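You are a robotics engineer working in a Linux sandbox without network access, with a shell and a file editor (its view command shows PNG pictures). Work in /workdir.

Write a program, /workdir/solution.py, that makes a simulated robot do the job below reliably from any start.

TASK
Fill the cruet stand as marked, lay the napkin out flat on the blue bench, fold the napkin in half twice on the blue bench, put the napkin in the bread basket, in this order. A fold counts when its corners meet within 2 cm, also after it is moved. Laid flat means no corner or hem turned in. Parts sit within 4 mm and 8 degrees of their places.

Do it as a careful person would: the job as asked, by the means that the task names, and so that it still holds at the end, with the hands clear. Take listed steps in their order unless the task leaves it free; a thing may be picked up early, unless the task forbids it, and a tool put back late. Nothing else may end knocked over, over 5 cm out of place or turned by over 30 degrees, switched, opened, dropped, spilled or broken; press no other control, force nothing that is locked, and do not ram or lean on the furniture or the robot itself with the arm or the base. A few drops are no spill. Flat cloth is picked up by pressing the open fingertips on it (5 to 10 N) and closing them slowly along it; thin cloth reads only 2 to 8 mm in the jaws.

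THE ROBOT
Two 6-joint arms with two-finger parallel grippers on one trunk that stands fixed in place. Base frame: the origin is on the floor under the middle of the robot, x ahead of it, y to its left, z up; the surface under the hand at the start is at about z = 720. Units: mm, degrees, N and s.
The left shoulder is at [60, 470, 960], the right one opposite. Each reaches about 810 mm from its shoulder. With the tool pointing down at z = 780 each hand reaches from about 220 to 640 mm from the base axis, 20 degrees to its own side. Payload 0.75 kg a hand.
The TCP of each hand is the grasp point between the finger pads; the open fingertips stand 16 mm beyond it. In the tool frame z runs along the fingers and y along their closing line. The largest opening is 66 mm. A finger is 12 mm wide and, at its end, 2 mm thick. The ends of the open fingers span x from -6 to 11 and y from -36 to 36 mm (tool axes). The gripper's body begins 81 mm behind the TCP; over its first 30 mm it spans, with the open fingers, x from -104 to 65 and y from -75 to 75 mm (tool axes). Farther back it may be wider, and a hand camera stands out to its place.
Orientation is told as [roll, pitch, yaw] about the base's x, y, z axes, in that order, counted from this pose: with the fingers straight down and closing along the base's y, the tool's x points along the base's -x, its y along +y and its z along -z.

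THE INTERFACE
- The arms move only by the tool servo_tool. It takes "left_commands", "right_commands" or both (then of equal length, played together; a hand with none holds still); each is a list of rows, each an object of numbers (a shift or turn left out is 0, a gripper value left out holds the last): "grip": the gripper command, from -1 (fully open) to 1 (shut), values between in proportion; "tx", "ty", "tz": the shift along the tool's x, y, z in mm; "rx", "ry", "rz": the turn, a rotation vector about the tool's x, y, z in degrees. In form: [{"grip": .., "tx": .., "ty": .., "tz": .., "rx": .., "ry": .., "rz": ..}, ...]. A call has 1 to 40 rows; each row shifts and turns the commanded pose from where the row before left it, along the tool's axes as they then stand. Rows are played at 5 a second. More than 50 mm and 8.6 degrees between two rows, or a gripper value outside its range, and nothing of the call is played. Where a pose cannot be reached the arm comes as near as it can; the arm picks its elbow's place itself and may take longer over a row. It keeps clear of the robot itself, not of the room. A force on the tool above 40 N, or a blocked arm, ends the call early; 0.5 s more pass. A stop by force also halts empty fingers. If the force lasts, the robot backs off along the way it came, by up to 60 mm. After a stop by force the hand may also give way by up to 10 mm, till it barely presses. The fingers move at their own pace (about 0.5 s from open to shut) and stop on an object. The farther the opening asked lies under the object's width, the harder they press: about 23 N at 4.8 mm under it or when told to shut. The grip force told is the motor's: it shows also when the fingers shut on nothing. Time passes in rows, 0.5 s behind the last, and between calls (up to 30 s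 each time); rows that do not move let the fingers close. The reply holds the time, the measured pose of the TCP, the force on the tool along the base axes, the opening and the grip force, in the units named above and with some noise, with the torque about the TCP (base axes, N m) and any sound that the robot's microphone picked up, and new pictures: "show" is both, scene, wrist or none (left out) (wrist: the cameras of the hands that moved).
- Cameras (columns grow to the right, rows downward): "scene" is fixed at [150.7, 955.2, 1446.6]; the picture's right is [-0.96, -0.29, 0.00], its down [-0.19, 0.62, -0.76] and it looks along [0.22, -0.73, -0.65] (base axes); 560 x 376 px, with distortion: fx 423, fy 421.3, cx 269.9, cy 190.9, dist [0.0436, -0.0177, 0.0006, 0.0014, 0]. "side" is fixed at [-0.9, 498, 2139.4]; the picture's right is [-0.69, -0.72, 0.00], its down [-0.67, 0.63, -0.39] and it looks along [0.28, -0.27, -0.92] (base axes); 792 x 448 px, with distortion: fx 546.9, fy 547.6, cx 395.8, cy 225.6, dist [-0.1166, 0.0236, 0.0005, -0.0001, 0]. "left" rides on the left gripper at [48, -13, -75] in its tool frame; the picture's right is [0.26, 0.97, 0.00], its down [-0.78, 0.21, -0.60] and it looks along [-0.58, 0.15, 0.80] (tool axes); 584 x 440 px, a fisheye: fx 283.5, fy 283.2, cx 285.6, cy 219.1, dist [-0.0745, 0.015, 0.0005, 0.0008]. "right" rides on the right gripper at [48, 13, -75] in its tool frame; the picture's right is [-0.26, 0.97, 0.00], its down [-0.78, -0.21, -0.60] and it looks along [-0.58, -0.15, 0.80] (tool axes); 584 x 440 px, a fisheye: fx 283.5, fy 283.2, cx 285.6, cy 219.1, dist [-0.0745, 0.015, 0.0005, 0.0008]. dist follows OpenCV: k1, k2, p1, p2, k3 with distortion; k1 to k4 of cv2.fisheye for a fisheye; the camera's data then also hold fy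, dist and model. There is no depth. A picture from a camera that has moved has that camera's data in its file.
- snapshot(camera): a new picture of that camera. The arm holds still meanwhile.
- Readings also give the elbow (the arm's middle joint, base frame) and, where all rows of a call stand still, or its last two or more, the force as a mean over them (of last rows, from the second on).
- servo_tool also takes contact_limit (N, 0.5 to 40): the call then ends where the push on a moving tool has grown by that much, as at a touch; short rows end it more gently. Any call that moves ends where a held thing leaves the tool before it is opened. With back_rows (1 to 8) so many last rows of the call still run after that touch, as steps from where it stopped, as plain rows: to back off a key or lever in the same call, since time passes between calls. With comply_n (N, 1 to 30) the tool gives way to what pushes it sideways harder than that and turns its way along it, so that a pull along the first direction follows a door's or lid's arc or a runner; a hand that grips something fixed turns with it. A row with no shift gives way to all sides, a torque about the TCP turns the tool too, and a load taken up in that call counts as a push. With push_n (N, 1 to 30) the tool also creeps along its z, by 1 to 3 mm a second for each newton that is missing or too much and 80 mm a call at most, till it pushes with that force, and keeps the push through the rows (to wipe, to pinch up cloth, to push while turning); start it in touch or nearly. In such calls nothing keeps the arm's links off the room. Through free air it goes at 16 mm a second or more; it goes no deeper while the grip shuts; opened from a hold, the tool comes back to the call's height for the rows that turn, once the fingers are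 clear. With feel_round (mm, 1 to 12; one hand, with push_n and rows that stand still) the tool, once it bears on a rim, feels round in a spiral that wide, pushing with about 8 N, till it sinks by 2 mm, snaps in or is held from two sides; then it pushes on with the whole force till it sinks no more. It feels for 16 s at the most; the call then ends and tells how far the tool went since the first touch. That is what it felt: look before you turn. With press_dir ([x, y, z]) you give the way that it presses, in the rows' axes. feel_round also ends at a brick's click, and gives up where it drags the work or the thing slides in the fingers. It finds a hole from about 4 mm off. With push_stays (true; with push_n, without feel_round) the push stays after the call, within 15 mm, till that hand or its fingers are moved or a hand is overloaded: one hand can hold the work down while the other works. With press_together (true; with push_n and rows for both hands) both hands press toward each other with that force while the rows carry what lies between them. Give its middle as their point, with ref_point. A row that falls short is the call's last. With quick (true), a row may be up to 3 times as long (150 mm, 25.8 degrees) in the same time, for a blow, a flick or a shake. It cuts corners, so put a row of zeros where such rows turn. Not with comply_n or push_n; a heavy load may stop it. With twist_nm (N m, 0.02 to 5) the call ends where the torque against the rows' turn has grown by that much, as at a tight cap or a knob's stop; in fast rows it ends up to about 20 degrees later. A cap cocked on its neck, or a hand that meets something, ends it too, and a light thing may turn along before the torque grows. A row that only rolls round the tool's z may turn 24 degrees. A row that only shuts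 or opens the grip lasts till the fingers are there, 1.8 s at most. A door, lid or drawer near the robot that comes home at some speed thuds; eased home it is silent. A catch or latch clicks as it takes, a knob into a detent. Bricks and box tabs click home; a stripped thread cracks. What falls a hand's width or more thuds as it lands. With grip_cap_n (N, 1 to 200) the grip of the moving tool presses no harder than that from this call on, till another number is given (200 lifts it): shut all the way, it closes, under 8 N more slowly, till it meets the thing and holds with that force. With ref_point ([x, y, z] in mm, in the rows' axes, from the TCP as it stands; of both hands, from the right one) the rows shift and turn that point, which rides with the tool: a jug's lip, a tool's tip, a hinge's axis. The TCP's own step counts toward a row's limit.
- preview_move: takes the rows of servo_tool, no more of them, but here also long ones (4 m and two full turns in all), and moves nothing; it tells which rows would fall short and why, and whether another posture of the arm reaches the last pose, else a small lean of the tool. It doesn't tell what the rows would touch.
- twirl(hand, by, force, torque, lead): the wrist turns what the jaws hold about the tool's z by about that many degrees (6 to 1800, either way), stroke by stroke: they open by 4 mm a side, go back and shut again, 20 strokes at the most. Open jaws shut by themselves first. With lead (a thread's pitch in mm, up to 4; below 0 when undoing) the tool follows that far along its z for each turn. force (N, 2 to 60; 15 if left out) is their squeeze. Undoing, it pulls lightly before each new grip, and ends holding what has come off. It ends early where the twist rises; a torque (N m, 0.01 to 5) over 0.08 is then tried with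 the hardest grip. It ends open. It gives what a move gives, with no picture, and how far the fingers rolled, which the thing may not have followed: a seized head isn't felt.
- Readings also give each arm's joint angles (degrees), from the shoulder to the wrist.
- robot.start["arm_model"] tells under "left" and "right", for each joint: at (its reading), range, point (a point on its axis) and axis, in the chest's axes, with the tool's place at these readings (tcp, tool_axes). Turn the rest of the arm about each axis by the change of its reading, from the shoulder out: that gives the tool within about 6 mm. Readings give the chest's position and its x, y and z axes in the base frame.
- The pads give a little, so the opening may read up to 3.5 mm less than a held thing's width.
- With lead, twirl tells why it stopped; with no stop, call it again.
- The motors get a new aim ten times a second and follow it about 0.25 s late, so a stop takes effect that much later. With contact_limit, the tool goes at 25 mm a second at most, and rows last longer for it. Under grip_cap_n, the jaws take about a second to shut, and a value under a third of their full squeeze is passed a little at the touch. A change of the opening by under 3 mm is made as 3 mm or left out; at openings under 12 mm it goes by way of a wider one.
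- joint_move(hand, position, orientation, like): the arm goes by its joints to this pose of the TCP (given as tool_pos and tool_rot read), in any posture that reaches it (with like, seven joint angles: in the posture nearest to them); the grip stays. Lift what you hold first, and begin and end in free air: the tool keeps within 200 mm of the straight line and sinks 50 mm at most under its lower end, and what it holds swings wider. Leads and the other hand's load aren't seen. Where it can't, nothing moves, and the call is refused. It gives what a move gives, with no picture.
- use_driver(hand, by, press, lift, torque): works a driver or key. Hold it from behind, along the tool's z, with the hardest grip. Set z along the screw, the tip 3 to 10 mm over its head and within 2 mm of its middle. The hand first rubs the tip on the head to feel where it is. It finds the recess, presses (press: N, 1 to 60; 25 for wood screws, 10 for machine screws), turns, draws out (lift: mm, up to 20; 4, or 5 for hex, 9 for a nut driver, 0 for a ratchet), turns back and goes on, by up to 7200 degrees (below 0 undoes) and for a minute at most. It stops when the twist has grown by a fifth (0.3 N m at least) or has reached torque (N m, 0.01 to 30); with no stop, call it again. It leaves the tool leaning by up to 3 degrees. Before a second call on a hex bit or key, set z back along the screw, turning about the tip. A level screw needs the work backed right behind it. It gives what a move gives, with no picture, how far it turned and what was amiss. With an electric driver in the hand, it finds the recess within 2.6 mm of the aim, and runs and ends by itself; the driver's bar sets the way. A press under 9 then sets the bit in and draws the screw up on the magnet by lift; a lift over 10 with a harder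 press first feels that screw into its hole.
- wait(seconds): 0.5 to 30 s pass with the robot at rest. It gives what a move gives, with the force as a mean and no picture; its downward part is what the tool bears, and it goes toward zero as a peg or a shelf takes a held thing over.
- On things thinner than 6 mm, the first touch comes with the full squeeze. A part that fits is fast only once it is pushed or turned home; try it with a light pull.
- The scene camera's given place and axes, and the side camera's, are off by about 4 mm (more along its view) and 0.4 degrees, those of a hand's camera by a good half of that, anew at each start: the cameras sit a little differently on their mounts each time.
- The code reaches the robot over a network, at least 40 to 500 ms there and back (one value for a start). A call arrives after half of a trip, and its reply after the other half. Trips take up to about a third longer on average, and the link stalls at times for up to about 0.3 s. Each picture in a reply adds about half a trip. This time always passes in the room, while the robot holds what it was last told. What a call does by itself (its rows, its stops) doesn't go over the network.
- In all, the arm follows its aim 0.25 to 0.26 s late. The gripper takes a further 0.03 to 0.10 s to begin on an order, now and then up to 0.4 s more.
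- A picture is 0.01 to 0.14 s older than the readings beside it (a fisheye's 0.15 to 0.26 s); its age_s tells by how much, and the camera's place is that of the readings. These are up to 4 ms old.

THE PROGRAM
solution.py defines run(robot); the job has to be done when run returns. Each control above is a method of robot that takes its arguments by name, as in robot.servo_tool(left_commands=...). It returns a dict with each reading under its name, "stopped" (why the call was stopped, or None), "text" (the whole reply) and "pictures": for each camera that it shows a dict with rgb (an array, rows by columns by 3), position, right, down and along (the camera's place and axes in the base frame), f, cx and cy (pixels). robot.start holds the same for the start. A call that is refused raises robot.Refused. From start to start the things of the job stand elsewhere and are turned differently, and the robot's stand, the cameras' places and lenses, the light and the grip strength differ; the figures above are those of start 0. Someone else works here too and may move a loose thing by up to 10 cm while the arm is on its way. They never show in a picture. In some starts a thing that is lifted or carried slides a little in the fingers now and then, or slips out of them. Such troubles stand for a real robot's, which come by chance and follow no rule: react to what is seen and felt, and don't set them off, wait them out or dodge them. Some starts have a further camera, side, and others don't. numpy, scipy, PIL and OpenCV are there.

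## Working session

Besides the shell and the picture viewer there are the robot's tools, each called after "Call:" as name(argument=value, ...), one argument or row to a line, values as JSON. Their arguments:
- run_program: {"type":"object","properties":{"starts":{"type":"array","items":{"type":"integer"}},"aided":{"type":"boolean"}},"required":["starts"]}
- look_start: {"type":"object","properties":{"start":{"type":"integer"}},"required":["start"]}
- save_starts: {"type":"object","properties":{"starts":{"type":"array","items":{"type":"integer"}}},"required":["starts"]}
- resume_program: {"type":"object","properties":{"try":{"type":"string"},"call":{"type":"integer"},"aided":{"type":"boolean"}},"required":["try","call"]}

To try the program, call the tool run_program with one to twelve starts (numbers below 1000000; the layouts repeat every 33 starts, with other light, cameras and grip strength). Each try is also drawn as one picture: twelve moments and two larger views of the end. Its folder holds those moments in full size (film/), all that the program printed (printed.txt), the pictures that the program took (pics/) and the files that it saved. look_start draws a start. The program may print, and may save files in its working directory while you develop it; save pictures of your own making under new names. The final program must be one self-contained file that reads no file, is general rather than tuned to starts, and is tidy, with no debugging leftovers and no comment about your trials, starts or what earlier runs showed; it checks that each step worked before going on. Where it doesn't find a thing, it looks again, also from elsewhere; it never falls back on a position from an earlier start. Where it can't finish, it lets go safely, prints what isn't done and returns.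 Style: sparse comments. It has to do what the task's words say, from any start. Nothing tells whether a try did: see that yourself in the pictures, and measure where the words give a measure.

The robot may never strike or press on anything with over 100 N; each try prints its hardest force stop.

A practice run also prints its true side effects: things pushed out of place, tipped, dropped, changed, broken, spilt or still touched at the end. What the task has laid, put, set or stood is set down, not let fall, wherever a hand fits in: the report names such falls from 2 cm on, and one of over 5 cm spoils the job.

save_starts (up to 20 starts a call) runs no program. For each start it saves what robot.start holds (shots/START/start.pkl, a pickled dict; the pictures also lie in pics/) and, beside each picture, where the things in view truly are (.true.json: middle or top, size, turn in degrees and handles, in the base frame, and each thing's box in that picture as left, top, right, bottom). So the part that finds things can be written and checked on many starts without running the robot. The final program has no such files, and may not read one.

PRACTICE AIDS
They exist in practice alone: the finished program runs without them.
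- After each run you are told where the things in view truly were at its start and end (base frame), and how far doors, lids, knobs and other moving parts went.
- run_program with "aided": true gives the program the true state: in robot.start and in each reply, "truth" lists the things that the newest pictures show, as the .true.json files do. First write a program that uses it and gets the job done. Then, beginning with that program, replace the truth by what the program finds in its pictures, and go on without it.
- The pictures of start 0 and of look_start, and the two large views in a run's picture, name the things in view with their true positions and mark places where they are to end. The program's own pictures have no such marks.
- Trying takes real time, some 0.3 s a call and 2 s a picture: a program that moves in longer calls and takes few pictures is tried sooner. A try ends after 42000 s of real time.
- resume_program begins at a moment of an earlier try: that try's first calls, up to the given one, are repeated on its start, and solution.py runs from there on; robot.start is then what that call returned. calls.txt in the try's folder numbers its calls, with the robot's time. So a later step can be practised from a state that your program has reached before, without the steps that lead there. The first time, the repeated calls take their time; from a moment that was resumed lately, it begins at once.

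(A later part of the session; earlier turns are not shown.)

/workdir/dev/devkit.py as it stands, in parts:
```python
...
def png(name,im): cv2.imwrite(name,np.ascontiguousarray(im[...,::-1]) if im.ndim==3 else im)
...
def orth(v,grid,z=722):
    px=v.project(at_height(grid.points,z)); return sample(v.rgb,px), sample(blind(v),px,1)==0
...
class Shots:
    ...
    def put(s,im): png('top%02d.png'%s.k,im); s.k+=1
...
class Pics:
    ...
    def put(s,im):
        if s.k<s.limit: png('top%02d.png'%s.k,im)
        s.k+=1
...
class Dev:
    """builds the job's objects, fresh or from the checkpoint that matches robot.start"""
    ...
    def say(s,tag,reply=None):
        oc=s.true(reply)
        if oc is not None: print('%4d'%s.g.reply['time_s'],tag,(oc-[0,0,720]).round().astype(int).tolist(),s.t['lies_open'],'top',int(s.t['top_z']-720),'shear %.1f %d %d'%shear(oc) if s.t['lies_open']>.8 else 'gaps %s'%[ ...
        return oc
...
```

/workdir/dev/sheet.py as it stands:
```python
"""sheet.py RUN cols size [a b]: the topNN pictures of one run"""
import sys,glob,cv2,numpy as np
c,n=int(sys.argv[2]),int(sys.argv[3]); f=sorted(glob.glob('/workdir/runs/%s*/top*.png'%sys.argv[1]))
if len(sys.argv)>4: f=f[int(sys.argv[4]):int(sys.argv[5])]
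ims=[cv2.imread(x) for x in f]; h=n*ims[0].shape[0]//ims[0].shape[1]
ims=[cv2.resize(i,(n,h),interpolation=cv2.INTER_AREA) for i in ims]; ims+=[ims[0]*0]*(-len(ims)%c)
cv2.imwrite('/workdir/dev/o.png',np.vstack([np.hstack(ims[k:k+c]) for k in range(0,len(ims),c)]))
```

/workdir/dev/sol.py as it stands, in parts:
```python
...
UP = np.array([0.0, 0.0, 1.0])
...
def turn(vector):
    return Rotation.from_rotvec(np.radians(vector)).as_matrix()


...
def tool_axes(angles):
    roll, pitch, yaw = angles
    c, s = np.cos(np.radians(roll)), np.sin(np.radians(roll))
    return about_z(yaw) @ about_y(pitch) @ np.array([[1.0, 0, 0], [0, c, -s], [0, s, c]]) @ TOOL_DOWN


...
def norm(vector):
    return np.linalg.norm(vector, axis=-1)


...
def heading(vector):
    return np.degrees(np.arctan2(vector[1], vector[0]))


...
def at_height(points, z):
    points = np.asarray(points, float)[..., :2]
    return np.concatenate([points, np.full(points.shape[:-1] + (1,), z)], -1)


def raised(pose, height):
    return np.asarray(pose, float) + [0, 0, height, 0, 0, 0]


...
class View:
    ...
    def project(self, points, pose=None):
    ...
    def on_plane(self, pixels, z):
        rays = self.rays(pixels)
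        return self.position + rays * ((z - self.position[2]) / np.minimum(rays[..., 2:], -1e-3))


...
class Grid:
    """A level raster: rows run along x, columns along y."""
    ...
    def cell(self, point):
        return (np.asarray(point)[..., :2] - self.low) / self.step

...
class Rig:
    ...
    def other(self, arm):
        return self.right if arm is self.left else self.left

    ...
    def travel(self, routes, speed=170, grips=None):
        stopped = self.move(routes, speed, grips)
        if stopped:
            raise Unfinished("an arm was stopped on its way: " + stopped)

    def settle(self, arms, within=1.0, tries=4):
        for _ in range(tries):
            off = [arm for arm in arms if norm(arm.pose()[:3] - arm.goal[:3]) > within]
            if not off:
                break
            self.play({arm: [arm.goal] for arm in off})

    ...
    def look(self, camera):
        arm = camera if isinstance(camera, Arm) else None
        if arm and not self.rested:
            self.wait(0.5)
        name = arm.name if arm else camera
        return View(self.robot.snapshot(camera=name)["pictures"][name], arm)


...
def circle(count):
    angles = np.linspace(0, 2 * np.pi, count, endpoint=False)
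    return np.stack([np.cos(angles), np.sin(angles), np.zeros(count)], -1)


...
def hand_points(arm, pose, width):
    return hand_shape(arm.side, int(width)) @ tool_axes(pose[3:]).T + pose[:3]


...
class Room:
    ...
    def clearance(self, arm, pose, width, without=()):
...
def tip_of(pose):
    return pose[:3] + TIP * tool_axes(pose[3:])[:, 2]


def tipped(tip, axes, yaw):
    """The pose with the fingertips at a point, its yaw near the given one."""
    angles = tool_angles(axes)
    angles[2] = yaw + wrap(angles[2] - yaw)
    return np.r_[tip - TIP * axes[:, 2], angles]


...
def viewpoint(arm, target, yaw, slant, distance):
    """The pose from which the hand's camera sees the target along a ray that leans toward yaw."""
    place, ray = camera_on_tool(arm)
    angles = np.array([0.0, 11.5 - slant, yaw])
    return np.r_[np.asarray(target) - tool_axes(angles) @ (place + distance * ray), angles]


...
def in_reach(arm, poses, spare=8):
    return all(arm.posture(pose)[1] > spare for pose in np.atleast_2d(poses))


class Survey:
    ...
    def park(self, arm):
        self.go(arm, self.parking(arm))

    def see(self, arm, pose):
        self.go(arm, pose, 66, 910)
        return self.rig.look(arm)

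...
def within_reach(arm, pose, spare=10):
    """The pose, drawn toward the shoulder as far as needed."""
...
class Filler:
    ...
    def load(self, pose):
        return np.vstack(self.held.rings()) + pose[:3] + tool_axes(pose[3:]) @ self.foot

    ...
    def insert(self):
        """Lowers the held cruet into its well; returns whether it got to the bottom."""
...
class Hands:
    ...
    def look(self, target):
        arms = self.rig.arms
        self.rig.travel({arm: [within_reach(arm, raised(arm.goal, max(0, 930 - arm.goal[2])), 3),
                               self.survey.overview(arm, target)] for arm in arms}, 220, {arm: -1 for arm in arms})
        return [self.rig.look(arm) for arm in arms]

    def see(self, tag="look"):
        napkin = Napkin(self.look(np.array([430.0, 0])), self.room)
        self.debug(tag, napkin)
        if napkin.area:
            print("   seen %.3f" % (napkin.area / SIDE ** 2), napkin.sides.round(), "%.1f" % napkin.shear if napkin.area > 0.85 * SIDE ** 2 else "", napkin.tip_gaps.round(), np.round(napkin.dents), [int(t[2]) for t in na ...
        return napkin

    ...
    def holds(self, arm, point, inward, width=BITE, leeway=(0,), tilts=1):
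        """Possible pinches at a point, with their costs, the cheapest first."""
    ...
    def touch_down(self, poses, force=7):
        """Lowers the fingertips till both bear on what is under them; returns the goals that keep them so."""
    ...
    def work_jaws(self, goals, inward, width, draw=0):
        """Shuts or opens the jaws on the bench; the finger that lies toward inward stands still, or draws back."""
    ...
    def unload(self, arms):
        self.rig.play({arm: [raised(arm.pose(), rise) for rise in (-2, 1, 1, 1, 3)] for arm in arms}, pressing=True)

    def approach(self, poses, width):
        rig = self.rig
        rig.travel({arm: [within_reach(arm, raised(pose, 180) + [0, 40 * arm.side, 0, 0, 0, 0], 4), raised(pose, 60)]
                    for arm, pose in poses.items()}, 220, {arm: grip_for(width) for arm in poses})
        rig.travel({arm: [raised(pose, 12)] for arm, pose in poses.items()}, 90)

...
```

```bash
cd /workdir/dev; cat parts/55_fill.py; cat parts/40_things.py
```

```text
# ---------------------------------------------------------------- filling the stand

PITCHES = (-20, -30, -10, -5, 0, -40, 10, -50, 20)


class Dropped(Exception):
    pass


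class Filler:
    def __init__(self, rig, survey, mover):
        self.rig, self.survey, self.mover, self.room, self.arm = rig, survey, mover, survey.room, rig.left
        self.held = self.foot = self.axis = self.bands = None  # the cruet in the hand, and how it sits there
        self.relayed, self.doubted, self.regripped, self.failed = [], [], [], []

    def search(self, views):
        room = self.room
        for shift in (None, 80, 0, 160):
            if shift is not None:
                self.survey.find_stand()
                views = self.survey.sweep(shift) + self.survey.sweep(-60)
            for cruet in CRUETS:
                if cruet not in room.feet() and views:
                    foot = spot(cruet, views, room, (170, room.stand[1] - 470), (800, room.stand[1] + 470))
                    if foot is not None:
                        room.loose[cruet] = foot
            if len(room.feet()) == len(CRUETS):
                return

    def load(self, pose):
        return np.vstack(self.held.rings()) + pose[:3] + tool_axes(pose[3:]) @ self.foot

    def clear(self, poses, width, margin):
        return all(in_reach(self.arm, pose, 2) and self.room.clearance(self.arm, pose, width) > margin
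                   and (not self.held or self.room.gap(self.load(pose)).min() > margin) for pose in poses)

    def glide(self, goal, width=None, speed=170):
        """Up, across and down, as low as the things on the way allow."""
        arm = self.arm
        for level in range(int(max(arm.goal[2], goal[2])), 1040, 20) or [max(arm.goal[2], goal[2])]:
            ends = [within_reach(arm, raised(pose, max(0, level - pose[2])), 3) for pose in (arm.goal, goal)]
            steps = int(max(norm(ends[1][:3] - ends[0][:3]) / 25, norm(ends[1][3:] - ends[0][3:]) / 10)) + 2
            if self.clear(np.linspace(*ends, steps), max(arm.width, width or 0), 16):
                break
        self.go(ends[:1], 120)
        self.go([ends[1], goal], speed, width)

    def go(self, route, speed, width=None, **options):
        stopped = self.rig.move({self.arm: route}, speed, width and {self.arm: grip_for(width)}, **options)
        if self.held and self.arm.width < 2 * self.held.radius - 8:
            raise Dropped()
        if stopped:
            raise Unfinished("the left arm was stopped on its way: " + stopped)

    def best_turn(self, pose, pivot, width, rises, without=(), enough=7):
        """The pose turned about the upright so that it has the most room, and that room."""
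        arm, best = self.arm, (-99, pose)
        radial = heading(pose[:2] - arm.shoulder[:2])
        for yaw in sorted(range(-160, 161, 10), key=abs):
            turned = np.r_[(pose[:3] - pivot) @ about_z(radial + yaw - pose[5]).T + pivot, pose[3:5], radial + yaw]
            if best[0] < enough and in_reach(arm, [turned, raised(turned, 70)], 5):
                room = 99
                for rise in rises:
                    if room > best[0]:
                        room = min(room, self.room.clearance(arm, raised(turned, rise), width, without))
                best = max(best, (room, turned), key=lambda entry: entry[0])
        return best

    def grasp_at(self, cruet, foot, pitch):
        return self.best_turn(np.r_[foot + (cruet.wall - 1) * UP, 0, pitch, 0], foot, opening(cruet), (0, 25, 55))

    def release_at(self, cruet, pose, foot):
        return self.best_turn(pose, foot, 2 * cruet.radius + 8, (2, 25, 55), (cruet,), 7 + 6 * self.failed.count(cruet))

    def plan(self, cruet, target):
        """The grasp that leaves the most room both where the cruet stands and at the target, and that room."""
        best = (-99, None)
        for pitch in np.roll(PITCHES, -self.failed.count(cruet)):
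            room, grasp = self.grasp_at(cruet, self.room.loose[cruet], pitch) if best[0] < 6 else (-99, None)
            if room > best[0]:
                pose = np.r_[target + (cruet.wall - 1) * UP, 0, pitch, 0]
                best = max(best, (min(room, self.release_at(cruet, pose, target)[0]), grasp), key=lambda entry: entry[0])
        return best

    def look_at(self, foot, yaw):
        for distance, slant in itertools.product(range(250, 451, 25), (26, 34, 42, 50)):
            pose = viewpoint(self.arm, foot + 30 * UP, yaw, slant, distance)
            if in_reach(self.arm, pose, 6) and self.clear([pose], 66, 25):
                self.glide(pose, 66, 220)
                return self.rig.look(self.arm)
        return self.survey.see(self.arm, self.survey.overview(self.arm, foot))

    def check(self, cruet, yaw):
        """Looks at a cruet and its neighbours from near by; returns the picture if they are where they were thought."""
        room = self.room
        known, same = room.loose[cruet], True
        for turned in (35, -35):
            view = self.look_at(known, yaw + turned)
            found = spot(cruet, [view], room, known[:2] - 12, known[:2] + 13, 3)
            if found is not None:
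                break
        print("check", cruet.name, None if found is None else found - known)
        for other, foot in list(room.loose.items()):
            if other is not cruet and norm(foot - known) < 200 and shows(view, room, other) and self.doubted.count(other) < 2:
                feet = at_height(Grid(foot[:2] - 9, foot[:2] + 10, 3).points, BENCH_Z)
                if upright_scores(other, [view], feet).max() < 0.07:
                    print("doubt", other.name)
                    self.doubted.append(other)
                    del room.loose[other]
                    same = False
        if found is None:
            del room.loose[cruet]
            return None
        room.loose[cruet] = found
        return view if same else None

    def refit(self, cruet, views, foot, way):
        """The best fit from several first guesses along a line, or None."""
        foot, share = max((fit_cruet(cruet, views, foot + shift * way, (8, 6, 4, 3)) for shift in (0, -4, 4, -9, 9)),
                          key=lambda fit: fit[1] - 0.012 * norm(fit[0] - foot))
        return foot if share > 0.55 else None

    def pick(self, cruet, grasp):
        rig, arm, room = self.rig, self.arm, self.room
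        planned = room.loose[cruet]
        view = self.check(cruet, grasp[5])
        if view is None:
            return False
        way, above = at_height(toward(grasp[5]), 0), cruet.height - cruet.wall + 28
        self.glide(raised(grasp + np.r_[room.loose[cruet] - planned, 0, 0, 0], above), opening(cruet))
        rig.settle([arm], 2, 2)
        close = rig.look(arm)
        known = room.loose.pop(cruet)
        pixels = close.project(known + np.array([[0, 0, 20], [0, 0, cruet.wall - 10]]) - 0.9 * cruet.radius * way)
        foot = self.refit(cruet, [view, close], known, way)
        print("hover", None if foot is None else foot - known, sample(likeness(close, BLUE), pixels), fit_cruet(cruet, [close], known)[1])
        self.debug("hover", close)
        if foot is None or fit_cruet(cruet, [close], foot)[1] < 0.3:
            return False
        grasp = grasp + np.r_[foot - planned, 0, 0, 0]
        self.go([raised(grasp, above - 10), grasp], 70)
        rig.settle([arm], 1.5, 3)
        rig.set_grip({arm: 1}, 5)
        print("width", arm.width, arm.pose() - grasp)
        if not -5 < arm.width - 2 * cruet.radius < 2:
            self.let_go(66, 90)
            return False
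        view = rig.look(arm)
        position, axes = view.tool
        foot = at_height(foot - axes[:, 1] * (axes[:, 1] @ (foot - position)), BENCH_Z)
        fitted = self.refit(cruet, [view], foot, way)
        print("held", None if fitted is None else (fitted - foot) @ way)
        foot = foot if fitted is None else foot + way * (way @ (fitted - foot))
        self.held, self.foot, self.axis = cruet, axes.T @ (foot - position), axes.T @ UP
        self.bands = bands(cruet, view, foot, UP)
        self.debug("grasp", view)
        self.go([raised(arm.goal, 15)], 50)
        return True

    def has_slid(self, view):
        """Follows a small slide of the held cruet; tells of a larger one."""
        position, axes = view.tool
        shift, agreement = band_shift(self.bands, bands(self.held, view, position + axes @ self.foot, axes @ self.axis))
        print("slide", shift, round(agreement, 2))
        if agreement > 0.4 and abs(shift) <= 5:
            self.foot = self.foot - shift * self.axis * (abs(shift) > 1)
            return False
        self.regripped.append(self.held)
        return self.regripped.count(self.held) <= 2

    def let_go(self, width, rise):
        self.held = None
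        self.rig.set_grip({self.arm: grip_for(width)}, 4)
        self.go([within_reach(self.arm, raised(self.arm.goal, rise), 2)], 70)

    def over(self, foot, pose):
        """The pose, shifted so that the held cruet's foot is at a place."""
        return np.r_[foot - tool_axes(pose[3:]) @ self.foot, pose[3:]]

    def aim(self, view):
        """Where the hand's camera sees the middle of the well, or None."""
        self.debug("aim", view)
        hidden = self.room.hidden(view, 4)
        for rings in self.load(self.arm.pose()).reshape(-1, 24, 3):
            paint_hull(hidden, view, rings + 2.5 * unit(rings - rings.mean(0)))
        sighting = Sighting(view, self.room.stand, hidden, (12, 8, 5, 3, 2, 2))
        print("aim", sighting.count, round(sighting.share, 2))
        if not sighting.sure(30):
            return None
        well = view.position + view.axes @ sighting.axes.T @ (self.held.well - sighting.position)
        print("   well", well - on_stand(self.room.stand, self.held.well))
        return well

    def insert(self):
        """Lowers the held cruet into its well; returns whether it got to the bottom."""
        rig, arm, cruet = self.rig, self.arm, self.held
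        seat = self.room.seat(cruet)
        room, pose = self.release_at(cruet, self.over(seat, arm.goal), seat)
        print("place", round(room, 1), pose)
        if room < -1:
            return False
        self.glide(raised(pose, 42), speed=150)
        rig.settle([arm], 1.5, 2)
        view = rig.look(arm)
        well = None if self.has_slid(view) else self.aim(view)
        for nudge in ([0, 0], [-2, 0], [2, 0]) if well is not None else ():
            self.go([self.over(well + 5 * UP, pose)], 50)
            for _ in range(2):
                rig.settle([arm], 0.6, 4)
                seen = self.aim(rig.look(arm))
                well = well if seen is None else seen
                mouth = well + about_z(pose[5])[:, :2] @ nudge
                print("off", (arm.pose() - self.over(mouth, pose))[:3])
                if norm((arm.pose() - self.over(mouth, pose))[:2]) < 0.8:
                    break
                self.go([self.over(mouth + 5 * UP, pose)], 50)
            goal = self.over(mouth - 6 * UP, pose)
            self.go([goal], 25, pressing=True)
            print("in", arm.pose() - goal)
            if arm.pose()[2] < goal[2] + 3.5:
                goal = raised(goal, 7 - STAND_TOP + WELL_FLOOR)
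                self.go([goal], 30, pressing=True)
                print("down", arm.pose() - goal)
                if arm.pose()[2] < goal[2] + 5:
                    self.debug("down", rig.look(arm))
                    self.let_go(2 * cruet.radius + 9, cruet.height - cruet.wall + 30)
                    return True
        self.go([raised(arm.goal, pose[2] + 48 - arm.goal[2])], 50)
        return False

    def free_spot(self):
        """A place on the bench with room all round, in easy reach."""
        feet = at_height(Grid((300, 100), (560, 640), 20).points, BENCH_Z).reshape(-1, 3)
        feet = feet[feet[:, 1] > self.room.basket[1] + 490]
        feet = feet[feet[:, 1] < self.room.basket[1] + 760]
        costs = 0.15 * np.abs(norm(feet - self.arm.shoulder) - 480) - np.minimum(self.room.gap(feet + 10 * UP), 120)
        return feet[np.argmin(costs)]

    def set_down(self):
        cruet, foot = self.held, self.free_spot()
        pose = self.release_at(cruet, self.over(foot, self.arm.goal), foot)[1]
        self.glide(raised(pose, 30), speed=150)
        self.rig.settle([self.arm], 1.5, 2)
        for height in range(24, -17, -5):
            self.go([raised(pose, height)], 30, pressing=True)
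            if self.arm.pose()[2] > pose[2] + height + 4.5:
                break
        print("set down at", height)
        self.let_go(opening(cruet), cruet.height - cruet.wall + 30)
        self.room.loose[cruet] = foot

    def make_way(self):
        """Draws the stand out from under the robot's deck, where that leaves the hand no room."""
        lack = max(min(270 + 10 * self.failed.count(cruet), 300) - self.room.seat(cruet)[0]
                   for cruet in CRUETS if cruet not in self.room.seated)
        step = self.mover.free_step(np.array([max(lack, 0), 0]))
        if step[0] > 8:
            self.mover.slide_stand(step)

    def next_move(self):
        """The cruet to take next, its grasp, and whether it can go straight to its well."""
        room, plans = self.room, []
        for cruet in CRUETS:
            if cruet in room.loose:
                space, grasp = self.plan(cruet, room.seat(cruet))
                print("plan", cruet.name, round(space, 1), grasp)
                if space > 3.5:
                    return cruet, grasp, True
                spare, other = self.plan(cruet, self.free_spot())
                if spare > 3.5 and norm(room.loose[cruet] - self.free_spot()) > 60 and cruet not in self.relayed:
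                    return cruet, other, False
                plans += [(space, cruet, grasp)] if space > -1 else []
        return (*max(plans, key=lambda plan: plan[0])[1:], True) if plans else (None, None, False)

    def fill(self, views):
        room = self.room
        self.search(views)
        for _ in range(30):
            if len(room.seated) == len(CRUETS):
                return
            if len(room.feet()) < len(CRUETS):
                self.search([])
            self.make_way()
            cruet, grasp, direct = self.next_move()
            if cruet is None:
                break
            try:
                if self.pick(cruet, grasp):
                    if direct and self.insert():
                        room.seated.append(cruet)
                    else:
                        (self.failed if direct else self.relayed).append(cruet)
                        self.set_down()
                        self.survey.find_stand()
            except Dropped:
                print("dropped", self.rig.reply["stopped"])
                self.let_go(66, 40)
        raise Unfinished("not in the cruet stand: " + ", ".join(c.name for c in CRUETS if c not in room.seated))


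def opening(cruet):
    return min(66, 2 * cruet.radius + 18)


def shows(view, room, cruet):
    """Whether nothing known hides the cruet in this picture."""
    pixels = view.project(np.vstack(cruet.rings(8)) + room.loose[cruet])
    return sample(room.hidden(view, but=cruet), pixels, 1).max() == 0


# ---------------------------------------------------------------- seeing the cruets, the ledge and the basket

# Colours are ranges of log(red / green), log(blue / green) and log(green), counted from the bench's colour.
BLUE = ((-0.09, 0.09), (-0.07, 0.1), (-0.9, 0.5))
WOOD = ((0.24, 0.62), (-0.95, -0.28), (-0.7, 0.5))
CORK = ((0.26, 0.45), (-0.62, -0.33), (-0.15, 0.5))
METAL = ((0.12, 0.28), (-0.26, -0.09), (-0.45, 0.6))
FLASK = ((24.5, 72), (20.5, 82), (15.5, 90), (11.5, 126))


class Cruet:
    """steps: radii and the heights they reach to; wall: how high its outside is a plain cylinder."""

    def __init__(self, name, steps, wall, body, top):
        self.name, self.steps, self.wall, self.body, self.top = name, steps, wall, body, top
        self.radius, self.height = steps[0][0], steps[-1][1]
        self.taper = [(64, 25), (93, 10)] if self.height > 100 else [(57, 17), (64, 12), (70, 4)]
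        self.well = np.r_[WELLS[name][:2], 0]

    def rings(self, more=0):
        """Rings around each step, in its own frame."""
        bottoms = [0] + [top for _, top in self.steps]
        return [np.vstack([(radius + more) * circle(12) + z * UP for z in (bottom - more, top + more)])
                for (radius, top), bottom in zip(self.steps, bottoms)]


CRUETS = [Cruet("oil flask", FLASK, 63, ((0.08, 0.28), (-3, -0.42), (-0.7, 0.5)), CORK),
          Cruet("vinegar flask", FLASK, 63, ((0.4, 3), (-0.2, 0.3), (-2.2, -0.4)), CORK),
          Cruet("toothpick pot", ((16.5, 52), (12, 66)), 50, ((-0.6, -0.11), (0.13, 0.6), (-2.2, 0)),
                ((0.3, 0.65), (-0.75, -0.18), (-2.2, -0.25))),
          Cruet("salt shaker", ((16.5, 64),), 56, METAL, METAL),
          Cruet("pepper shaker", ((16.5, 64),), 56, ((-0.1, 0.17), (-0.12, 0.12), (-2, -0.7)), METAL)]


def tones(view):
    if not hasattr(view, "tones"):
        logs = np.log(smooth(view, 0.6) + 12)
        pixels = view.project(at_height(Grid((220, -500), (700, 700), 10).points, BENCH_Z))
        values = sample(logs, pixels)[sample(blind(view), pixels, 1) == 0]
        blue = values[(values[:, 2] - values[:, 0] > 0.2) & (values[:, 1] > 4)]
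        red, green, blue = np.moveaxis(logs - (np.median(blue, 0) if len(blue) else [4.95, 5.1, 5.25]), -1, 0)
        view.tones = np.stack([red - green, blue - green, green], -1).astype(np.float16)
    return view.tones


def likeness(view, colour):
    low, high = np.float32(colour).T
    values = tones(view).astype(np.float32)
    return np.clip(0.5 + np.minimum(values - low, high - values) / np.float32([0.06, 0.08, 0.25]), 0, 1).min(-1)


def upright_scores(cruet, views, feet):
    """How well the colours in the pictures agree with the cruet standing at each of these places."""
    radius, total, count = cruet.radius, 0, 0
    for view in views:
        near = unit(at_height(view.position - feet, 0))
        side = np.cross(UP, near)
        body = [feet + radius * (0.8 * near + a * side) + z * cruet.wall * UP for z in (0.15, 0.7) for a in (-0.6, 0.6)]
        around = [feet + (radius + 7) * way + z * UP for way, z in ((side, 25), (-side, 25), (near, 0))]
        top = [feet + 5 * way + (cruet.height - 1) * UP for way in (side, -side)]
        pixels = view.project(np.array(body + around + top))
        shown = sample(blind(view), pixels, 1).max(0) == 0
        own, cap = sample(likeness(view, cruet.body), pixels[:7]), sample(likeness(view, cruet.top), pixels[7:])
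        weight = shown * np.minimum(1, (450 / norm(view.position - feet)) ** 2)
        total += weight * (own[:4].mean(0) - own[4:].mean(0)) * (0.3 + 0.7 * cap.mean(0))
        count += weight
    return total / (count + 0.1 * np.sqrt(len(views)))


def spot(cruet, views, room, low, high, step=5.0):
    """Where the cruet stands on the bench, or None."""
    feet = at_height(Grid(low, high, step).points, BENCH_Z)
    scores = upright_scores(cruet, views, feet)
    scores *= ((room.before_ledge(feet) > cruet.radius - 8) & (feet[..., 0] > room.front)
               & (from_block(feet, room.stand, STAND_HALF, STAND_TOP) > cruet.radius - 8))
    best, found = 0.06, None
    for _ in range(3):
        cell = np.unravel_index(np.argmax(scores), scores.shape)
        if scores[cell] > 0.1:
            near = sorted(views, key=lambda view: norm(view.position - feet[cell]))[:7]
            foot, share = fit_cruet(cruet, near, feet[cell])
            if share > 0.5 and scores[cell] * share ** 2 > best:
                best, found = scores[cell] * share ** 2, foot
        scores[norm(feet - feet[cell]) < 30] = 0
    return found


def fit_cruet(cruet, views, foot, reaches=(6, 4, 3, 2)):
    """Fits an upright cruet's place and seeming radius to its outline; also tells what share of that was found."""
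    images, masks = [smooth(view, 0.6) for view in views], [blind(view, 3) for view in views]
    heights = np.linspace(3, cruet.wall - 12, 14)
    fit, share = np.zeros(3), 0
    shifted = lambda points, normals, x: points + np.r_[x[:2], 0] + x[2] * normals
    for reach in reaches:
        edges, shown = [], 0
        for view, image, mask in zip(views, images, masks):
            eye = (view.position - foot - fit)[:2]
            graze = np.degrees(np.arccos(min(cruet.radius / norm(eye), 0.9)))
            ways = np.r_[[-graze] * 14, [graze] * 14, np.linspace(-graze, graze, 16)]
            normals = at_height(toward(heading(eye) + ways).T, 0)
            points = foot + cruet.radius * normals + np.r_[heights, heights, np.zeros(16)][:, None] * UP
            wall = (np.arange(len(ways)) < 28)[:, None]
            pixels, across = edge_normals(view, shifted(points, normals, fit), np.where(wall, UP, np.cross(UP, normals)),
                                          np.where(wall, normals, normals - UP))
            found, step = nearest_edges(image, pixels, across, reach, norm)
            free = sample(mask, pixels, 1) == 0
            good, shown = free & (step > 4), shown + free.sum()
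            edges.append((view, points[good], normals[good], found[good], across[good]))
        if sum(len(edge[1]) for edge in edges) < 12:
            return foot, 0

        def misfit(x):
            return np.concatenate([np.sum((view.project(shifted(points, normals, x)) - found) * across, 1)
                                   for view, points, normals, found, across in edges] + [x / [6, 6, 2]])

        result = least_squares(misfit, fit, loss="cauchy", f_scale=reach / 4, max_nfev=12)
        fit, share = result.x, (np.abs(result.fun[:-3]) < max(1, reach / 2)).sum() / max(shown, 24)
    return foot + np.r_[fit[:2], 0], share


def bands(cruet, view, foot, axis):
    """How the colour changes up the near side of a cruet, each half millimetre."""
    heights = np.arange(cruet.wall - 25, cruet.height - 5 + 10 * (cruet.height < 100), 0.5)
    radii = np.interp(heights, *zip(*[(0, cruet.radius)] + cruet.taper))
    near = unit(np.cross(axis, np.cross(view.position - foot, axis)))
    ways = np.array([turn(angle * axis) @ near for angle in range(-40, 41, 4)])
    points = foot + heights[:, None, None] * axis + radii[:, None, None] * ways
    colours = sample(np.log(smooth(view, 1.0) + 20), view.project(points))
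    return np.median(colours[2:] - colours[:-2], 1)


def band_shift(before, after):
    """By how many millimetres the bands have moved, and how well they then agree."""
    agree = [unit(before[max(0, k):len(before) + min(0, k)].ravel()) @ unit(after[max(0, -k):len(after) - max(0, k)].ravel())
             for k in range(-24, 25)]
    return np.argmax(agree) / 2 - 12, max(agree)


def from_above(views, grid, z, colour):
    """How like a colour each cell of a level looks, averaged over the pictures that show it, and their number."""
    total = count = 0
    for view in views:
        pixels = view.project(at_height(grid.points, z))
        shown = sample(blind(view), pixels, 1) == 0
        total, count = total + shown * sample(likeness(view, colour), pixels), count + shown
    return (total / np.maximum(count, 1)).astype(np.float32), count


def find_ledge(views):
    """Where the blue top ends, as x at y = 0 and its slope along y."""
    grid = Grid((560, -400), (860, 600), 2.0)
    blue, count = from_above(views, grid, BENCH_Z, BLUE)
    best = (0, None)
    for slope, x in itertools.product(np.linspace(-0.04, 0.04, 9), np.arange(600, 830, 2.0)):
        ys = grid.points[0, ::4, 1]
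        points = np.stack([x + slope * ys + np.array([[-5], [5]]), [ys, ys]], -1)
        near, far = grid.read(blue, points) * (grid.read(np.float32(count > 0), points).min(0) == 1)
        best = max(best, ((near - far).sum(), (x, slope)), key=lambda entry: entry[0])
    return best[1] if best[0] > 20 else None


def find_basket(views, around):
    """The basket's [x, y, yaw], from its rim."""
    grid = Grid(around - 330, around + 330, 2.0)
    wood, count = from_above(views, grid, BASKET_RIM - 3, WOOD)
    seen, best = np.float32(count > 0), (0.8, None)
    for yaw in np.arange(-44, 45, 2.0):
        local = np.abs((np.stack(np.indices((185, 185)), -1) - 92) * 2.0 @ about_z(yaw)[:2, :2]) - (BASKET_HALF - 40)
        beyond = outside(local[..., 0], local[..., 1]) - 40
        rim, outer = np.float32((beyond < 0) & (beyond > -12)), np.float32((beyond > 0) & (beyond < 12))
        mean = lambda weight: (cv2.matchTemplate(wood, weight, cv2.TM_CCORR)
                               / np.maximum(cv2.matchTemplate(seen, weight, cv2.TM_CCORR), 0.6 * weight.sum()))
        score = 1.5 * (mean(rim) - mean(outer))
        cell = np.unravel_index(np.argmax(score), score.shape)
        best = max(best, (score[cell], np.r_[grid.point(np.array(cell) + 92), yaw]), key=lambda entry: entry[0])
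    return best[1]
```

```bash
cd /workdir/dev; cat g11.py; cat g13.py; cat ck.py; python3 g11.py 090 2>&1 | cut -c1-260 | head -40
```

```text
import sys,glob,re; sys.path.insert(0,'/workdir/dev')
from devkit import *
for d in sorted(sum([glob.glob('/workdir/runs/%s*'%r) for r in sys.argv[1:]],[])):
    if not os.path.exists(d+'/out.txt'): continue
    out=[]; oc=None
    for l in open(d+'/out.txt'):
        m=re.match(r' *\d+ pic(\d+) look (\[\[.*\]\]) ([\d.]+)',l)
        if m:
            oc=np.array(eval(m[2])); op=float(m[3]); s='%s:%.2f'%(m[1],op)
            if op>.85:
                N=Napkin(*[pickle.load(open(d+'/look%02d.pkl'%int(m[1]),'rb'))[k] for k in ('views','room')])
                depth=[]
                for p in oc:
                    t=min(N.tips,key=lambda t:norm(t[0]-p[:2])); k=(p[:2]-t[0])@t[1]
                    depth.append('.' if t[2]<24 and k<9 else 'T' if p[2]<3 else 'O')
                s+=''.join(depth)
            out.append(s)
        m=re.match(r'spread \[\(\[([-\d., ]+)\].*?\(\[([-\d., ]+)\].*?\] (-?1)',l)
        if m and oc is not None: out.append('(%s%s)'%(''.join(str(np.argmin(norm(oc[:,:2]-eval(m[k])))) for k in (1,2)),'+' if m[3]=='1' else '-'))
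    if out: print(d[-11:],' '.join(out))
"""g13.py cols RUN:k,k : close-ups of the bluntest corner"""
import sys,glob; sys.path.insert(0,'/workdir/dev')
from devkit import *
ims=[]; cols=int(sys.argv[1])
for a in sys.argv[2:]:
    r,ks=a.split(':')
    for k in ks.split(','):
        d=pickle.load(open('/workdir/runs/%s/look%02d.pkl'%(r,int(k)),'rb')); oc=d['oc']; N=Napkin(d['views'],d['room']); t,u,b=max(N.tips,key=lambda t:t[2]); c=t+22*u
        grid=Grid(c-50,c+50,0.4); v=max(d['views'],key=lambda v:orth(v,grid)[1].mean()-norm(v.position[:2]-c)/3000)
        im=np.ascontiguousarray(orth(v,grid)[0][::-1,::-1][:250,:250])
        for j,p in enumerate(oc):
            q=tuple(int(x) for x in (249-grid.cell(p))[::-1]); cv2.circle(im,q,3,(0,255,0),-1); cv2.putText(im,'c%d z%d'%(j,p[2]-720),q,0,.45,(0,0,0),1)
        cv2.putText(im,'%s %s b%d'%(r[-2:],k,b),(2,14),0,.5,(255,255,0),2); ims.append(im)
ims+=[ims[0]*0]*(-len(ims)%cols)
png('o.png',np.vstack([np.hstack(ims[k:k+cols]) for k in range(0,len(ims),cols)]))
import sys,glob,re
for d in sorted(glob.glob('/workdir/runs/%s*'%sys.argv[1])):
    calls=[l.split() for l in open(d+'/calls.txt') if l[:1].isdigit()]; out=[]
    for t,l in sorted((float(re.findall(r'ck_([\d.]+)_',f)[0]),f.split('_')[-1][:-4]) for f in glob.glob(d+'/ck_*')):
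        c=[c for c in calls if c[3]=='wait' and abs(float(c[1])-t)<0.35]
        if len(sys.argv)<3 or any(a==l for a in sys.argv[2:]): out.append('%s:%s'%(l,c[-1][0] if c else '?'))
    print(d.split('/')[-1],*out)
090_start10 0:0.24 1:0.24 (13-) 2:0.73 (10+) 3:0.96.O.. (23-) 4:0.93.OT. (10+) 5:0.95.O.. (23-) 6:0.95.O.. (10+) 7:0.96.O.. (23-) 8:0.95.O.. (10+) 9:0.96.O.. (23-) 10:0.21 11:0.40 (01+) 12:0.72 (21-) 13:0.87.O.. (30+) 14:0.94TT.. (21-) 15:0.92.TT. (30+) 16:0.9
090_start11 0:0.19 1:0.35 (30-) 2:0.76 (21+) 3:0.96.... 4:0.97.... 5:0.99.... 6:0.98.... (30-) 7:0.96.... 8:0.98T... (21+) 9:0.98.... 10:0.98.... 11:0.99.... 18:0.26 19:0.32 (03+) 20:0.53 (03+) 21:0.90.O.. (03+) 22:0.63 (12-) 23:0.90TT.T (03+) 24:0.88TO.T (12-
090_start14 0:0.24 1:0.47 (32+) 2:0.74 (01-) 3:0.96...T (12-) 4:0.95...T (01-) 5:0.96...T (12-) 6:0.96...T (03+) 7:0.96...T (12-) 8:0.99...T (03+) 9:0.97.... 11:0.48 (20-) 12:0.50 (30-) 13:0.58 (30-) 14:0.93.... 15:0.96.... 16:0.97.... 17:0.96.... (30-) 18:0.9
090_start17 0:0.21 1:0.44 (30-) 2:0.58 (21+) 3:0.93T..T (21+) 4:0.99T..T (21+) 5:0.97...T (01-) 6:0.89.T.T (32+) 7:0.94.O.T (01-) 8:0.95...T (12-) 9:0.93.T.T (03+) 10:0.17
```

```bash
cd /workdir/dev; python3 g11.py 056 057 090 2>&1 | cut -c1-700; python3 ck.py 090_start10 | cut -c1-600;  python3 ck.py 090_start17 | cut -c1-600
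```

```text
/056_start0 0:0.25 1:0.24 2:0.32 (13-) 3:0.34 (10-) 4:0.56 (10+) 5:0.93.... (23-) 6:0.96.... (10+) 7:0.92.... (23-) 8:0.96....
/056_start1 0:0.20 1:0.54 (21+) 2:0.98.... (30-) 3:0.88...T (01-) 4:0.95.... (32+) 5:0.97.... (01-) 6:0.94.... (32+) 7:0.94.... (01-) 8:0.97....
056_start12 0:0.25 1:0.43 (30-) 2:0.72 (21+) 3:0.96.... (30-) 4:0.94.... (21+) 5:0.93.... (30-) 6:0.93.... (21+) 7:0.96.... (30-) 8:0.98....
/056_start5 0:0.18 1:0.37 (13-) 2:0.57 (02-) 3:0.52 (03+) 4:0.91...T (12-) 5:0.95.... (03+) 6:0.97.... (12-) 7:0.94.... (03+) 8:0.97....
/057_start3 0:0.24 1:0.34 (23+) 2:0.32 (23+) 3:0.30 4:0.43 (21+) 5:0.44 (21+) 6:0.47 (01-) 7:0.70 (32+) 8:0.80 (01-) 9:0.90.... (32+) 10:0.87..T. (01-) 11:0.89.... (32+) 12:0.95.... (01-) 13:0.88.... (32+) 14:0.95.T.. (01-) 15:0.95.T.. (32+) 16:0.95.... (01-) 17:0.94.... (32+) 18:0.94.... (01-) 19:0.94...T (32+) 20:0.95...T (01-) 21:0.91...T (32+) 22:0.94T... (01-) 23:0.90...T (32+) 24:0.94...T (01-) 25:0.91.T.T (32+) 26:0.93.... (30-) 27:0.90O... (23-) 28:0.92.... (10+) 29:0.95.... (23-)
/057_start6 0:0.27 1:0.52 (30-) 2:0.75 (21+) 3:0.94O... (23-) 4:0.93O... (10+) 5:0.96O... (23-) 6:0.96O... (10+) 7:0.97....
/057_start8 0:0.20 1:0.42 (30-) 2:0.76 (21+) 3:0.97.T.. (30-) 4:0.97.T.. (23-) 5:0.95.T.. (30-) 6:0.94.T.. (23-) 7:0.96.T.. (30-) 8:0.96.T.. (30-) 9:0.93.T.. (23-) 10:0.94.T.. (10+) 11:0.77 (30-) 12:0.95.T.. (21+) 13:0.94.T.. (30-) 14:0.94.T.. (23-) 15:0.90..T. (10+) 16:0.94.O.. (23-) 17:0.96..T. (10+) 18:0.95.... (30-) 19:0.94.... (21+) 20:0.95.... (30-) 21:0.96.... (21+) 22:0.97....
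090_start10 0:0.24 1:0.24 (13-) 2:0.73 (10+) 3:0.96.O.. (23-) 4:0.93.OT. (10+) 5:0.95.O.. (23-) 6:0.95.O.. (10+) 7:0.96.O.. (23-) 8:0.95.O.. (10+) 9:0.96.O.. (23-) 10:0.21 11:0.40 (01+) 12:0.72 (21-) 13:0.87.O.. (30+) 14:0.94TT.. (21-) 15:0.92.TT. (30+) 16:0.92.T.. (32-) 17:0.96.T.. (01+) 18:0.96TT.. (32-) 19:0.97.T.. (32-) 20:0.21 21:0.34 (02-) 22:0.35 (03+) 23:0.41 (02-) 24:0.50 (12+) 25:0.49 (12+) 26:0.54 (12+) 27:0.92.T.. (03-) 28:0.94.T.. (32-) 29:0.95.T.. (03-)
090_start11 0:0.19 1:0.35 (30-) 2:0.76 (21+) 3:0.96.... 4:0.97.... 5:0.99.... 6:0.98.... (30-) 7:0.96.... 8:0.98T... (21+) 9:0.98.... 10:0.98.... 11:0.99.... 18:0.26 19:0.32 (03+) 20:0.53 (03+) 21:0.90.O.. (03+) 22:0.63 (12-) 23:0.90TT.T (03+) 24:0.88TO.T (12-) 25:0.94.T.. (03+) 26:0.95.T.O (12-) 27:0.93TO.O (03+) 28:0.93TT.O (12-) 29:0.94.T.O (03+) 30:0.93.T.. (12-) 31:0.95TT.O (03+) 32:0.94OT.O (12-) 33:0.97.T.O (03+) 34:0.92T... (12-) 35:0.95T..O (03+) 36:0.96.... 37:0.96.... 38:0.97.... 39:0.98.... (12-) 40:0.98.... 41:0.98...O 42:0.98.... 43:0.98.... (03+) 44:0.97.... 45:0.98.... 46:0.97.... 47:0.97.... (12-)
090_start14 0:0.24 1:0.47 (32+) 2:0.74 (01-) 3:0.96...T (12-) 4:0.95...T (01-) 5:0.96...T (12-) 6:0.96...T (03+) 7:0.96...T (12-) 8:0.99...T (03+) 9:0.97.... 11:0.48 (20-) 12:0.50 (30-) 13:0.58 (30-) 14:0.93.... 15:0.96.... 16:0.97.... 17:0.96.... (30-) 18:0.96T... 19:0.96.... 20:0.97.... 21:0.97.... (30-) 22:0.93T... (21+) 23:0.95.T.. (30-) 24:0.95.... 25:0.96.... 26:0.97.... 27:0.97.T.. (23-) 28:0.97TO.. (10+) 29:0.97.T.. (23-) 30:0.96.T.. (10+) 31:0.97.... 32:0.97.... 33:0.98.... 34:0.97.... (23-) 35:0.95..T. 36:0.97.... 37:0.98.... 38:0.99.O.. (10+) 39:0.95.T.. (23-) 40:0.97.O.. (30-)
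090_start17 0:0.21 1:0.44 (30-) 2:0.58 (21+) 3:0.93T..T (21+) 4:0.99T..T (21+) 5:0.97...T (01-) 6:0.89.T.T (32+) 7:0.94.O.T (01-) 8:0.95...T (12-) 9:0.93.T.T (03+) 10:0.17
090_start10 filled:305 room:329 look.0:335 look.1:358 look.2:403 look.3:433 look.4:463 look.5:494 look.6:530 look.7:562 look.8:592 look.9:619 look.10:644 look.11:670 look.12:703 look.13:735 look.14:766 look.15:796 look.16:825 look.17:860 look.18:891 look.19:929 look.20:954 look.21:978 look.22:1015 look.23:1045 look.24:1080 look.25:1111 look.26:1144 look.27:1175 look.28:1204 look.29:1236
090_start17 filled:268 room:291 look.0:297 look.1:318 look.2:352 look.3:381 look.4:409 look.5:437 look.6:467 look.7:496 look.8:529 look.9:560 look.10:585
```

```bash
cd /workdir/dev; cat > g14.py <<'E'
"""g14.py cols RUN:corner:k,k : close-ups of a true corner"""
import sys,glob; sys.path.insert(0,'/workdir/dev')
from devkit import *
ims=[]; cols=int(sys.argv[1])
for a in sys.argv[2:]:
    r,j,ks=a.split(':'); j=int(j)
    for k in ks.split(','):
        d=pickle.load(open('/workdir/runs/%s/look%02d.pkl'%(r,int(k)),'rb')); oc=d['oc']; c=oc[j,:2]
        grid=Grid(c-70,c+70,0.56); v=max(d['views'],key=lambda v:orth(v,grid)[1].mean()-norm(v.position[:2]-c)/3000)
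        im=np.ascontiguousarray(orth(v,grid)[0][::-1,::-1][:250,:250])
        for i,p in enumerate(oc):
            q=tuple(int(x) for x in (249-grid.cell(v.on_plane(v.project(p),722)))[::-1]); cv2.circle(im,q,3,(0,255,0),-1); cv2.putText(im,'c%d z%d'%(i,p[2]-720),q,0,.45,(0,0,0),1)
        cv2.putText(im,'%s %s'%(r[-2:],k),(2,14),0,.5,(255,255,0),2); ims.append(im)
ims+=[ims[0]*0]*(-len(ims)%cols)
png('o.png',np.vstack([np.hstack(ims[k:k+cols]) for k in range(0,len(ims),cols)]))
E
python3 g14.py 5 090_start10:1:0,1,2,3,4 090_start17:3:0,1,2,3,4 090_start14:3:0,1,2,3,4 057_start8:1:0,1,2,3,4
```

```text
(no output)
```

View /workdir/dev/o.png

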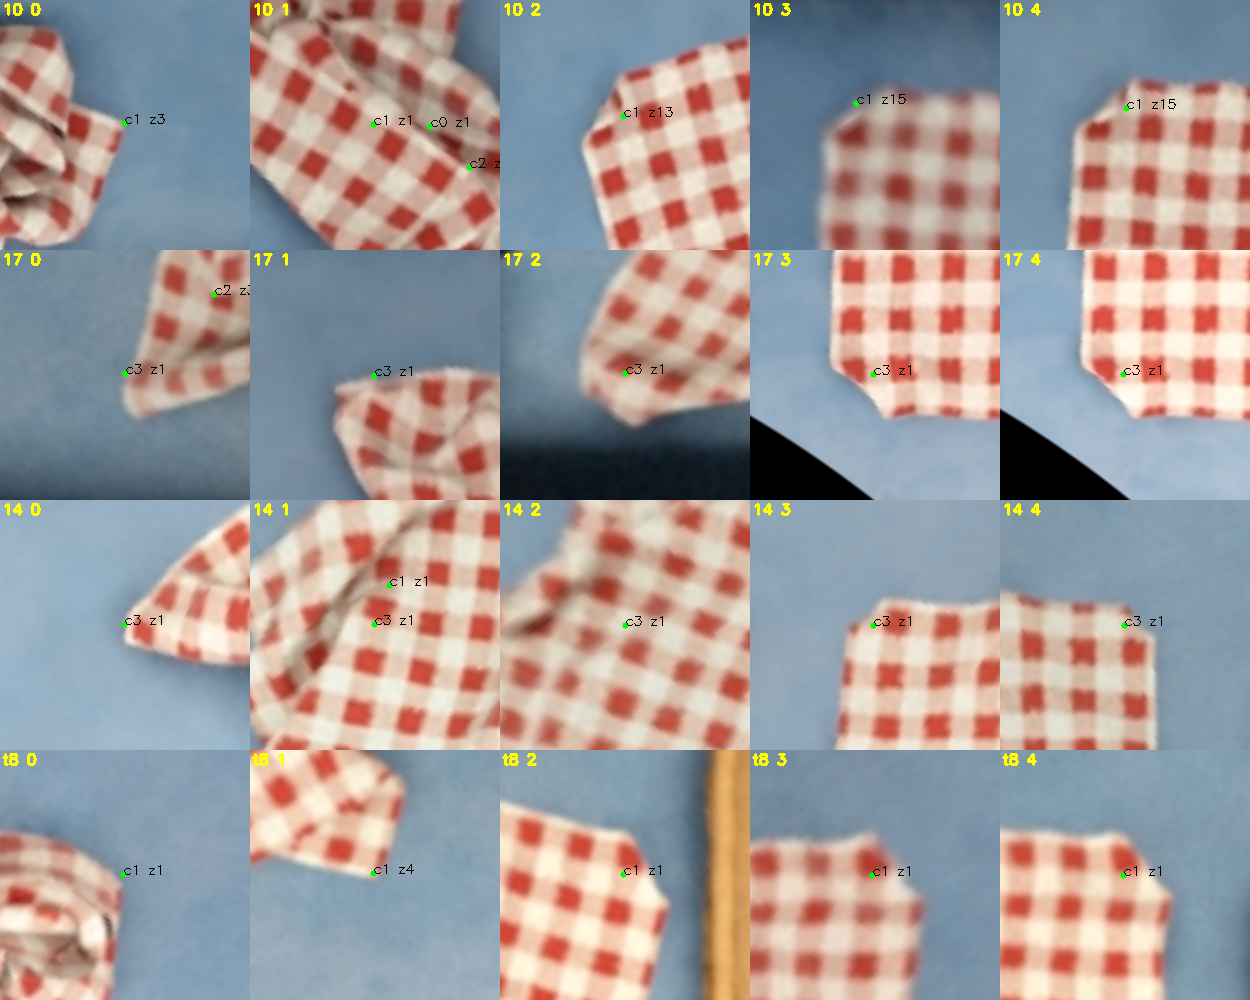

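```bash
cd /workdir
cat > solution.py <<'E'
import sys; sys.path.insert(0,'/workdir/dev')
from devkit import *
import traceback
def closeup(D,arm,p,yaw,slant,dist=120,r=45):
    g,S=D.g,D.S
    for d in (dist,dist+20,dist+40,dist+70):
        pose=viewpoint(arm,at_height(p,726),yaw,slant,d)
        if in_reach(arm,pose,3) and D.room.clearance(arm,pose,66)>5 and hand_points(arm,pose,66)[:,2].min()>735: break
    else: print('no view',yaw,slant); return
    g.travel({arm:[raised(pose,40),pose]},150); v=g.look(arm); q=int(r*v.focal[0]/d); m=np.clip(v.project(at_height(p,726)),q,[584-q,440-q]).astype(int)
    D.put(cv2.resize(v.rgb[m[1]-q:m[1]+q,m[0]-q:m[0]+q],(520,520),interpolation=cv2.INTER_CUBIC),'%d %d'%(yaw,slant))
def run(robot):
    D=Dev(robot); g,S,M,F,H,K=D.g,D.S,D.M,D.F,D.H,D.K
    N=H.see(); tip,u,b=max(N.tips,key=lambda t:t[2]); arm=g.left if tip[1]>0 else g.right; print(tip,u,b)
    S.park(g.other(arm)); rad=heading(tip-arm.shoulder[:2])
    for yaw,slant in ((rad,20),(rad,55),(rad-arm.side*50,50),(rad+arm.side*60,45)): closeup(D,arm,tip+8*u,yaw,slant)
    for rep in range(2):
        h=H.holds(arm,tip+36*u,heading(u),66)[0][1]; pose=h.pose(h.point); ax=tool_axes(pose[3:])
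        ax=turn(3*np.cross(UP,np.r_[u,0]))@ax; pose=tipped(tip_of(pose),ax,pose[5]); print(pose, ax[:,1])
        H.approach({arm:pose},0); g.settle([arm],1.5,3); goals=H.touch_down({arm:pose},4); print(tip_of(arm.pose()))
        H.work_jaws(goals,{arm:u},66); print(arm.pose(),arm.width); H.unload([arm]); g.travel({arm:[within_reach(arm,raised(arm.pose(),70),3)]})
        D.say('wiped')
        for yaw,slant in ((rad,20),(rad,55)): closeup(D,arm,tip+8*u,yaw,slant)
    H.see()
E
```

```text
(no output)
```

Call:
resume_program(
  try="090_start10",
  call=463,
  aided=true,
)

```text
start 10: the program ran to its end; ended at 826 s after 50 calls; force stops 0; side effects: cs basket was pushed out of place; picture: runs/091_start10/film.png
truly, at the start (base frame, mm): cruet stand middle [307.0, 409.0, 798.0], turned -68.0 degrees; oil flask middle [453.0, 324.0, 783.0], turned -81.0 degrees; vinegar flask middle [499.0, 441.0, 783.0], turned -100.0 degrees; salt shaker middle [389.0, 551.0, 752.0], turned -159.0 degrees; pepper shaker middle [645.0, 436.0, 752.0], turned 19.0 degrees; toothpick pot middle [522.0, 370.0, 753.0], turned 11.0 degrees; napkin middle [316.0, 155.0, 739.0], its own corners [[247.0, 160.0, 726.0], [321.0, 50.0, 723.0], [373.0, 229.0, 736.0], [283.0, 252.0, 722.0]], 24% lying open; blue bench top [440.0, 160.0, 720.0], turned -90.0 degrees; bread basket top [355.0, -160.0, 726.0], turned -90.0 degrees; bread basket middle [355.0, -160.0, 735.0], turned -90.0 degrees
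truly, at the end (base frame, mm): cruet stand middle [318.0, 410.0, 798.0], turned -69.0 degrees; oil flask middle [328.0, 460.0, 791.0], turned -103.0 degrees; vinegar flask middle [359.0, 378.0, 791.0], turned -48.0 degrees; salt shaker middle [264.0, 450.0, 760.0], turned -108.0 degrees; pepper shaker middle [304.0, 345.0, 760.0], turned 36.0 degrees; toothpick pot middle [284.0, 397.0, 761.0], turned 46.0 degrees; napkin middle [409.0, -4.0, 722.0], its own corners [[558.0, -176.0, 732.0], [571.0, 142.0, 738.0], [285.0, 166.0, 721.0], [234.0, -149.0, 721.0]], 93% lying open; blue bench top [440.0, 160.0, 720.0], turned -90.0 degrees; bread basket top [357.0, -375.0, 726.0], turned -90.0 degrees; bread basket middle [357.0, -375.0, 735.0], turned -90.0 degrees
 749 pic0 look [[561, -177, 12], [561, 125, 15], [289, 166, 1], [237, -149, 1]] 0.93 top 18 shear -1.8 310 300
   seen 0.948 [325. 330. 300. 334.] -0.4 [13.  3. 18.  1.] [12. 10.] [17, 12, 47, 24]
[570.1 136.1] [-0.8 -0.7] 47.507276616097926
no view -33.211130124798814 55
[541.2 113.2 738.9   3.   -6.  -49.3] [0.8 0.7 0.1]
[542.9 112.5 721.5]
[564.  132.9 739.1   3.   -6.1 -49.1] 65.9
 790 wiped [[561, -177, 12], [573, 140, 20], [289, 166, 1], [237, -149, 1]] 0.93 top 20 shear 0.7 318 305
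no view -33.211130124798814 55
[541.2 113.2 738.9   3.   -6.  -49.3] [0.8 0.7 0.1]
[543.3 112.  721.4]
[564.7 132.4 738.9   2.7  -6.3 -49.6] 65.9
 812 wiped [[561, -177, 12], [575, 141, 18], [289, 166, 1], [237, -149, 1]] 0.93 top 18 shear 1.0 318 306
no view -33.211130124798814 55
 822 pic6 look [[561, -177, 12], [575, 141, 18], [289, 166, 1], [237, -149, 1]] 0.93 top 18 shear 1.0 318 306
   seen 0.946 [326. 329. 297. 335.] -0.7 [12.  4.  4.  3.] [10. 10.] [17, 12, 14, 26]
```

```bash
cd /workdir/dev; python3 sheet.py 091 4 340
```

```text
(no output)
```

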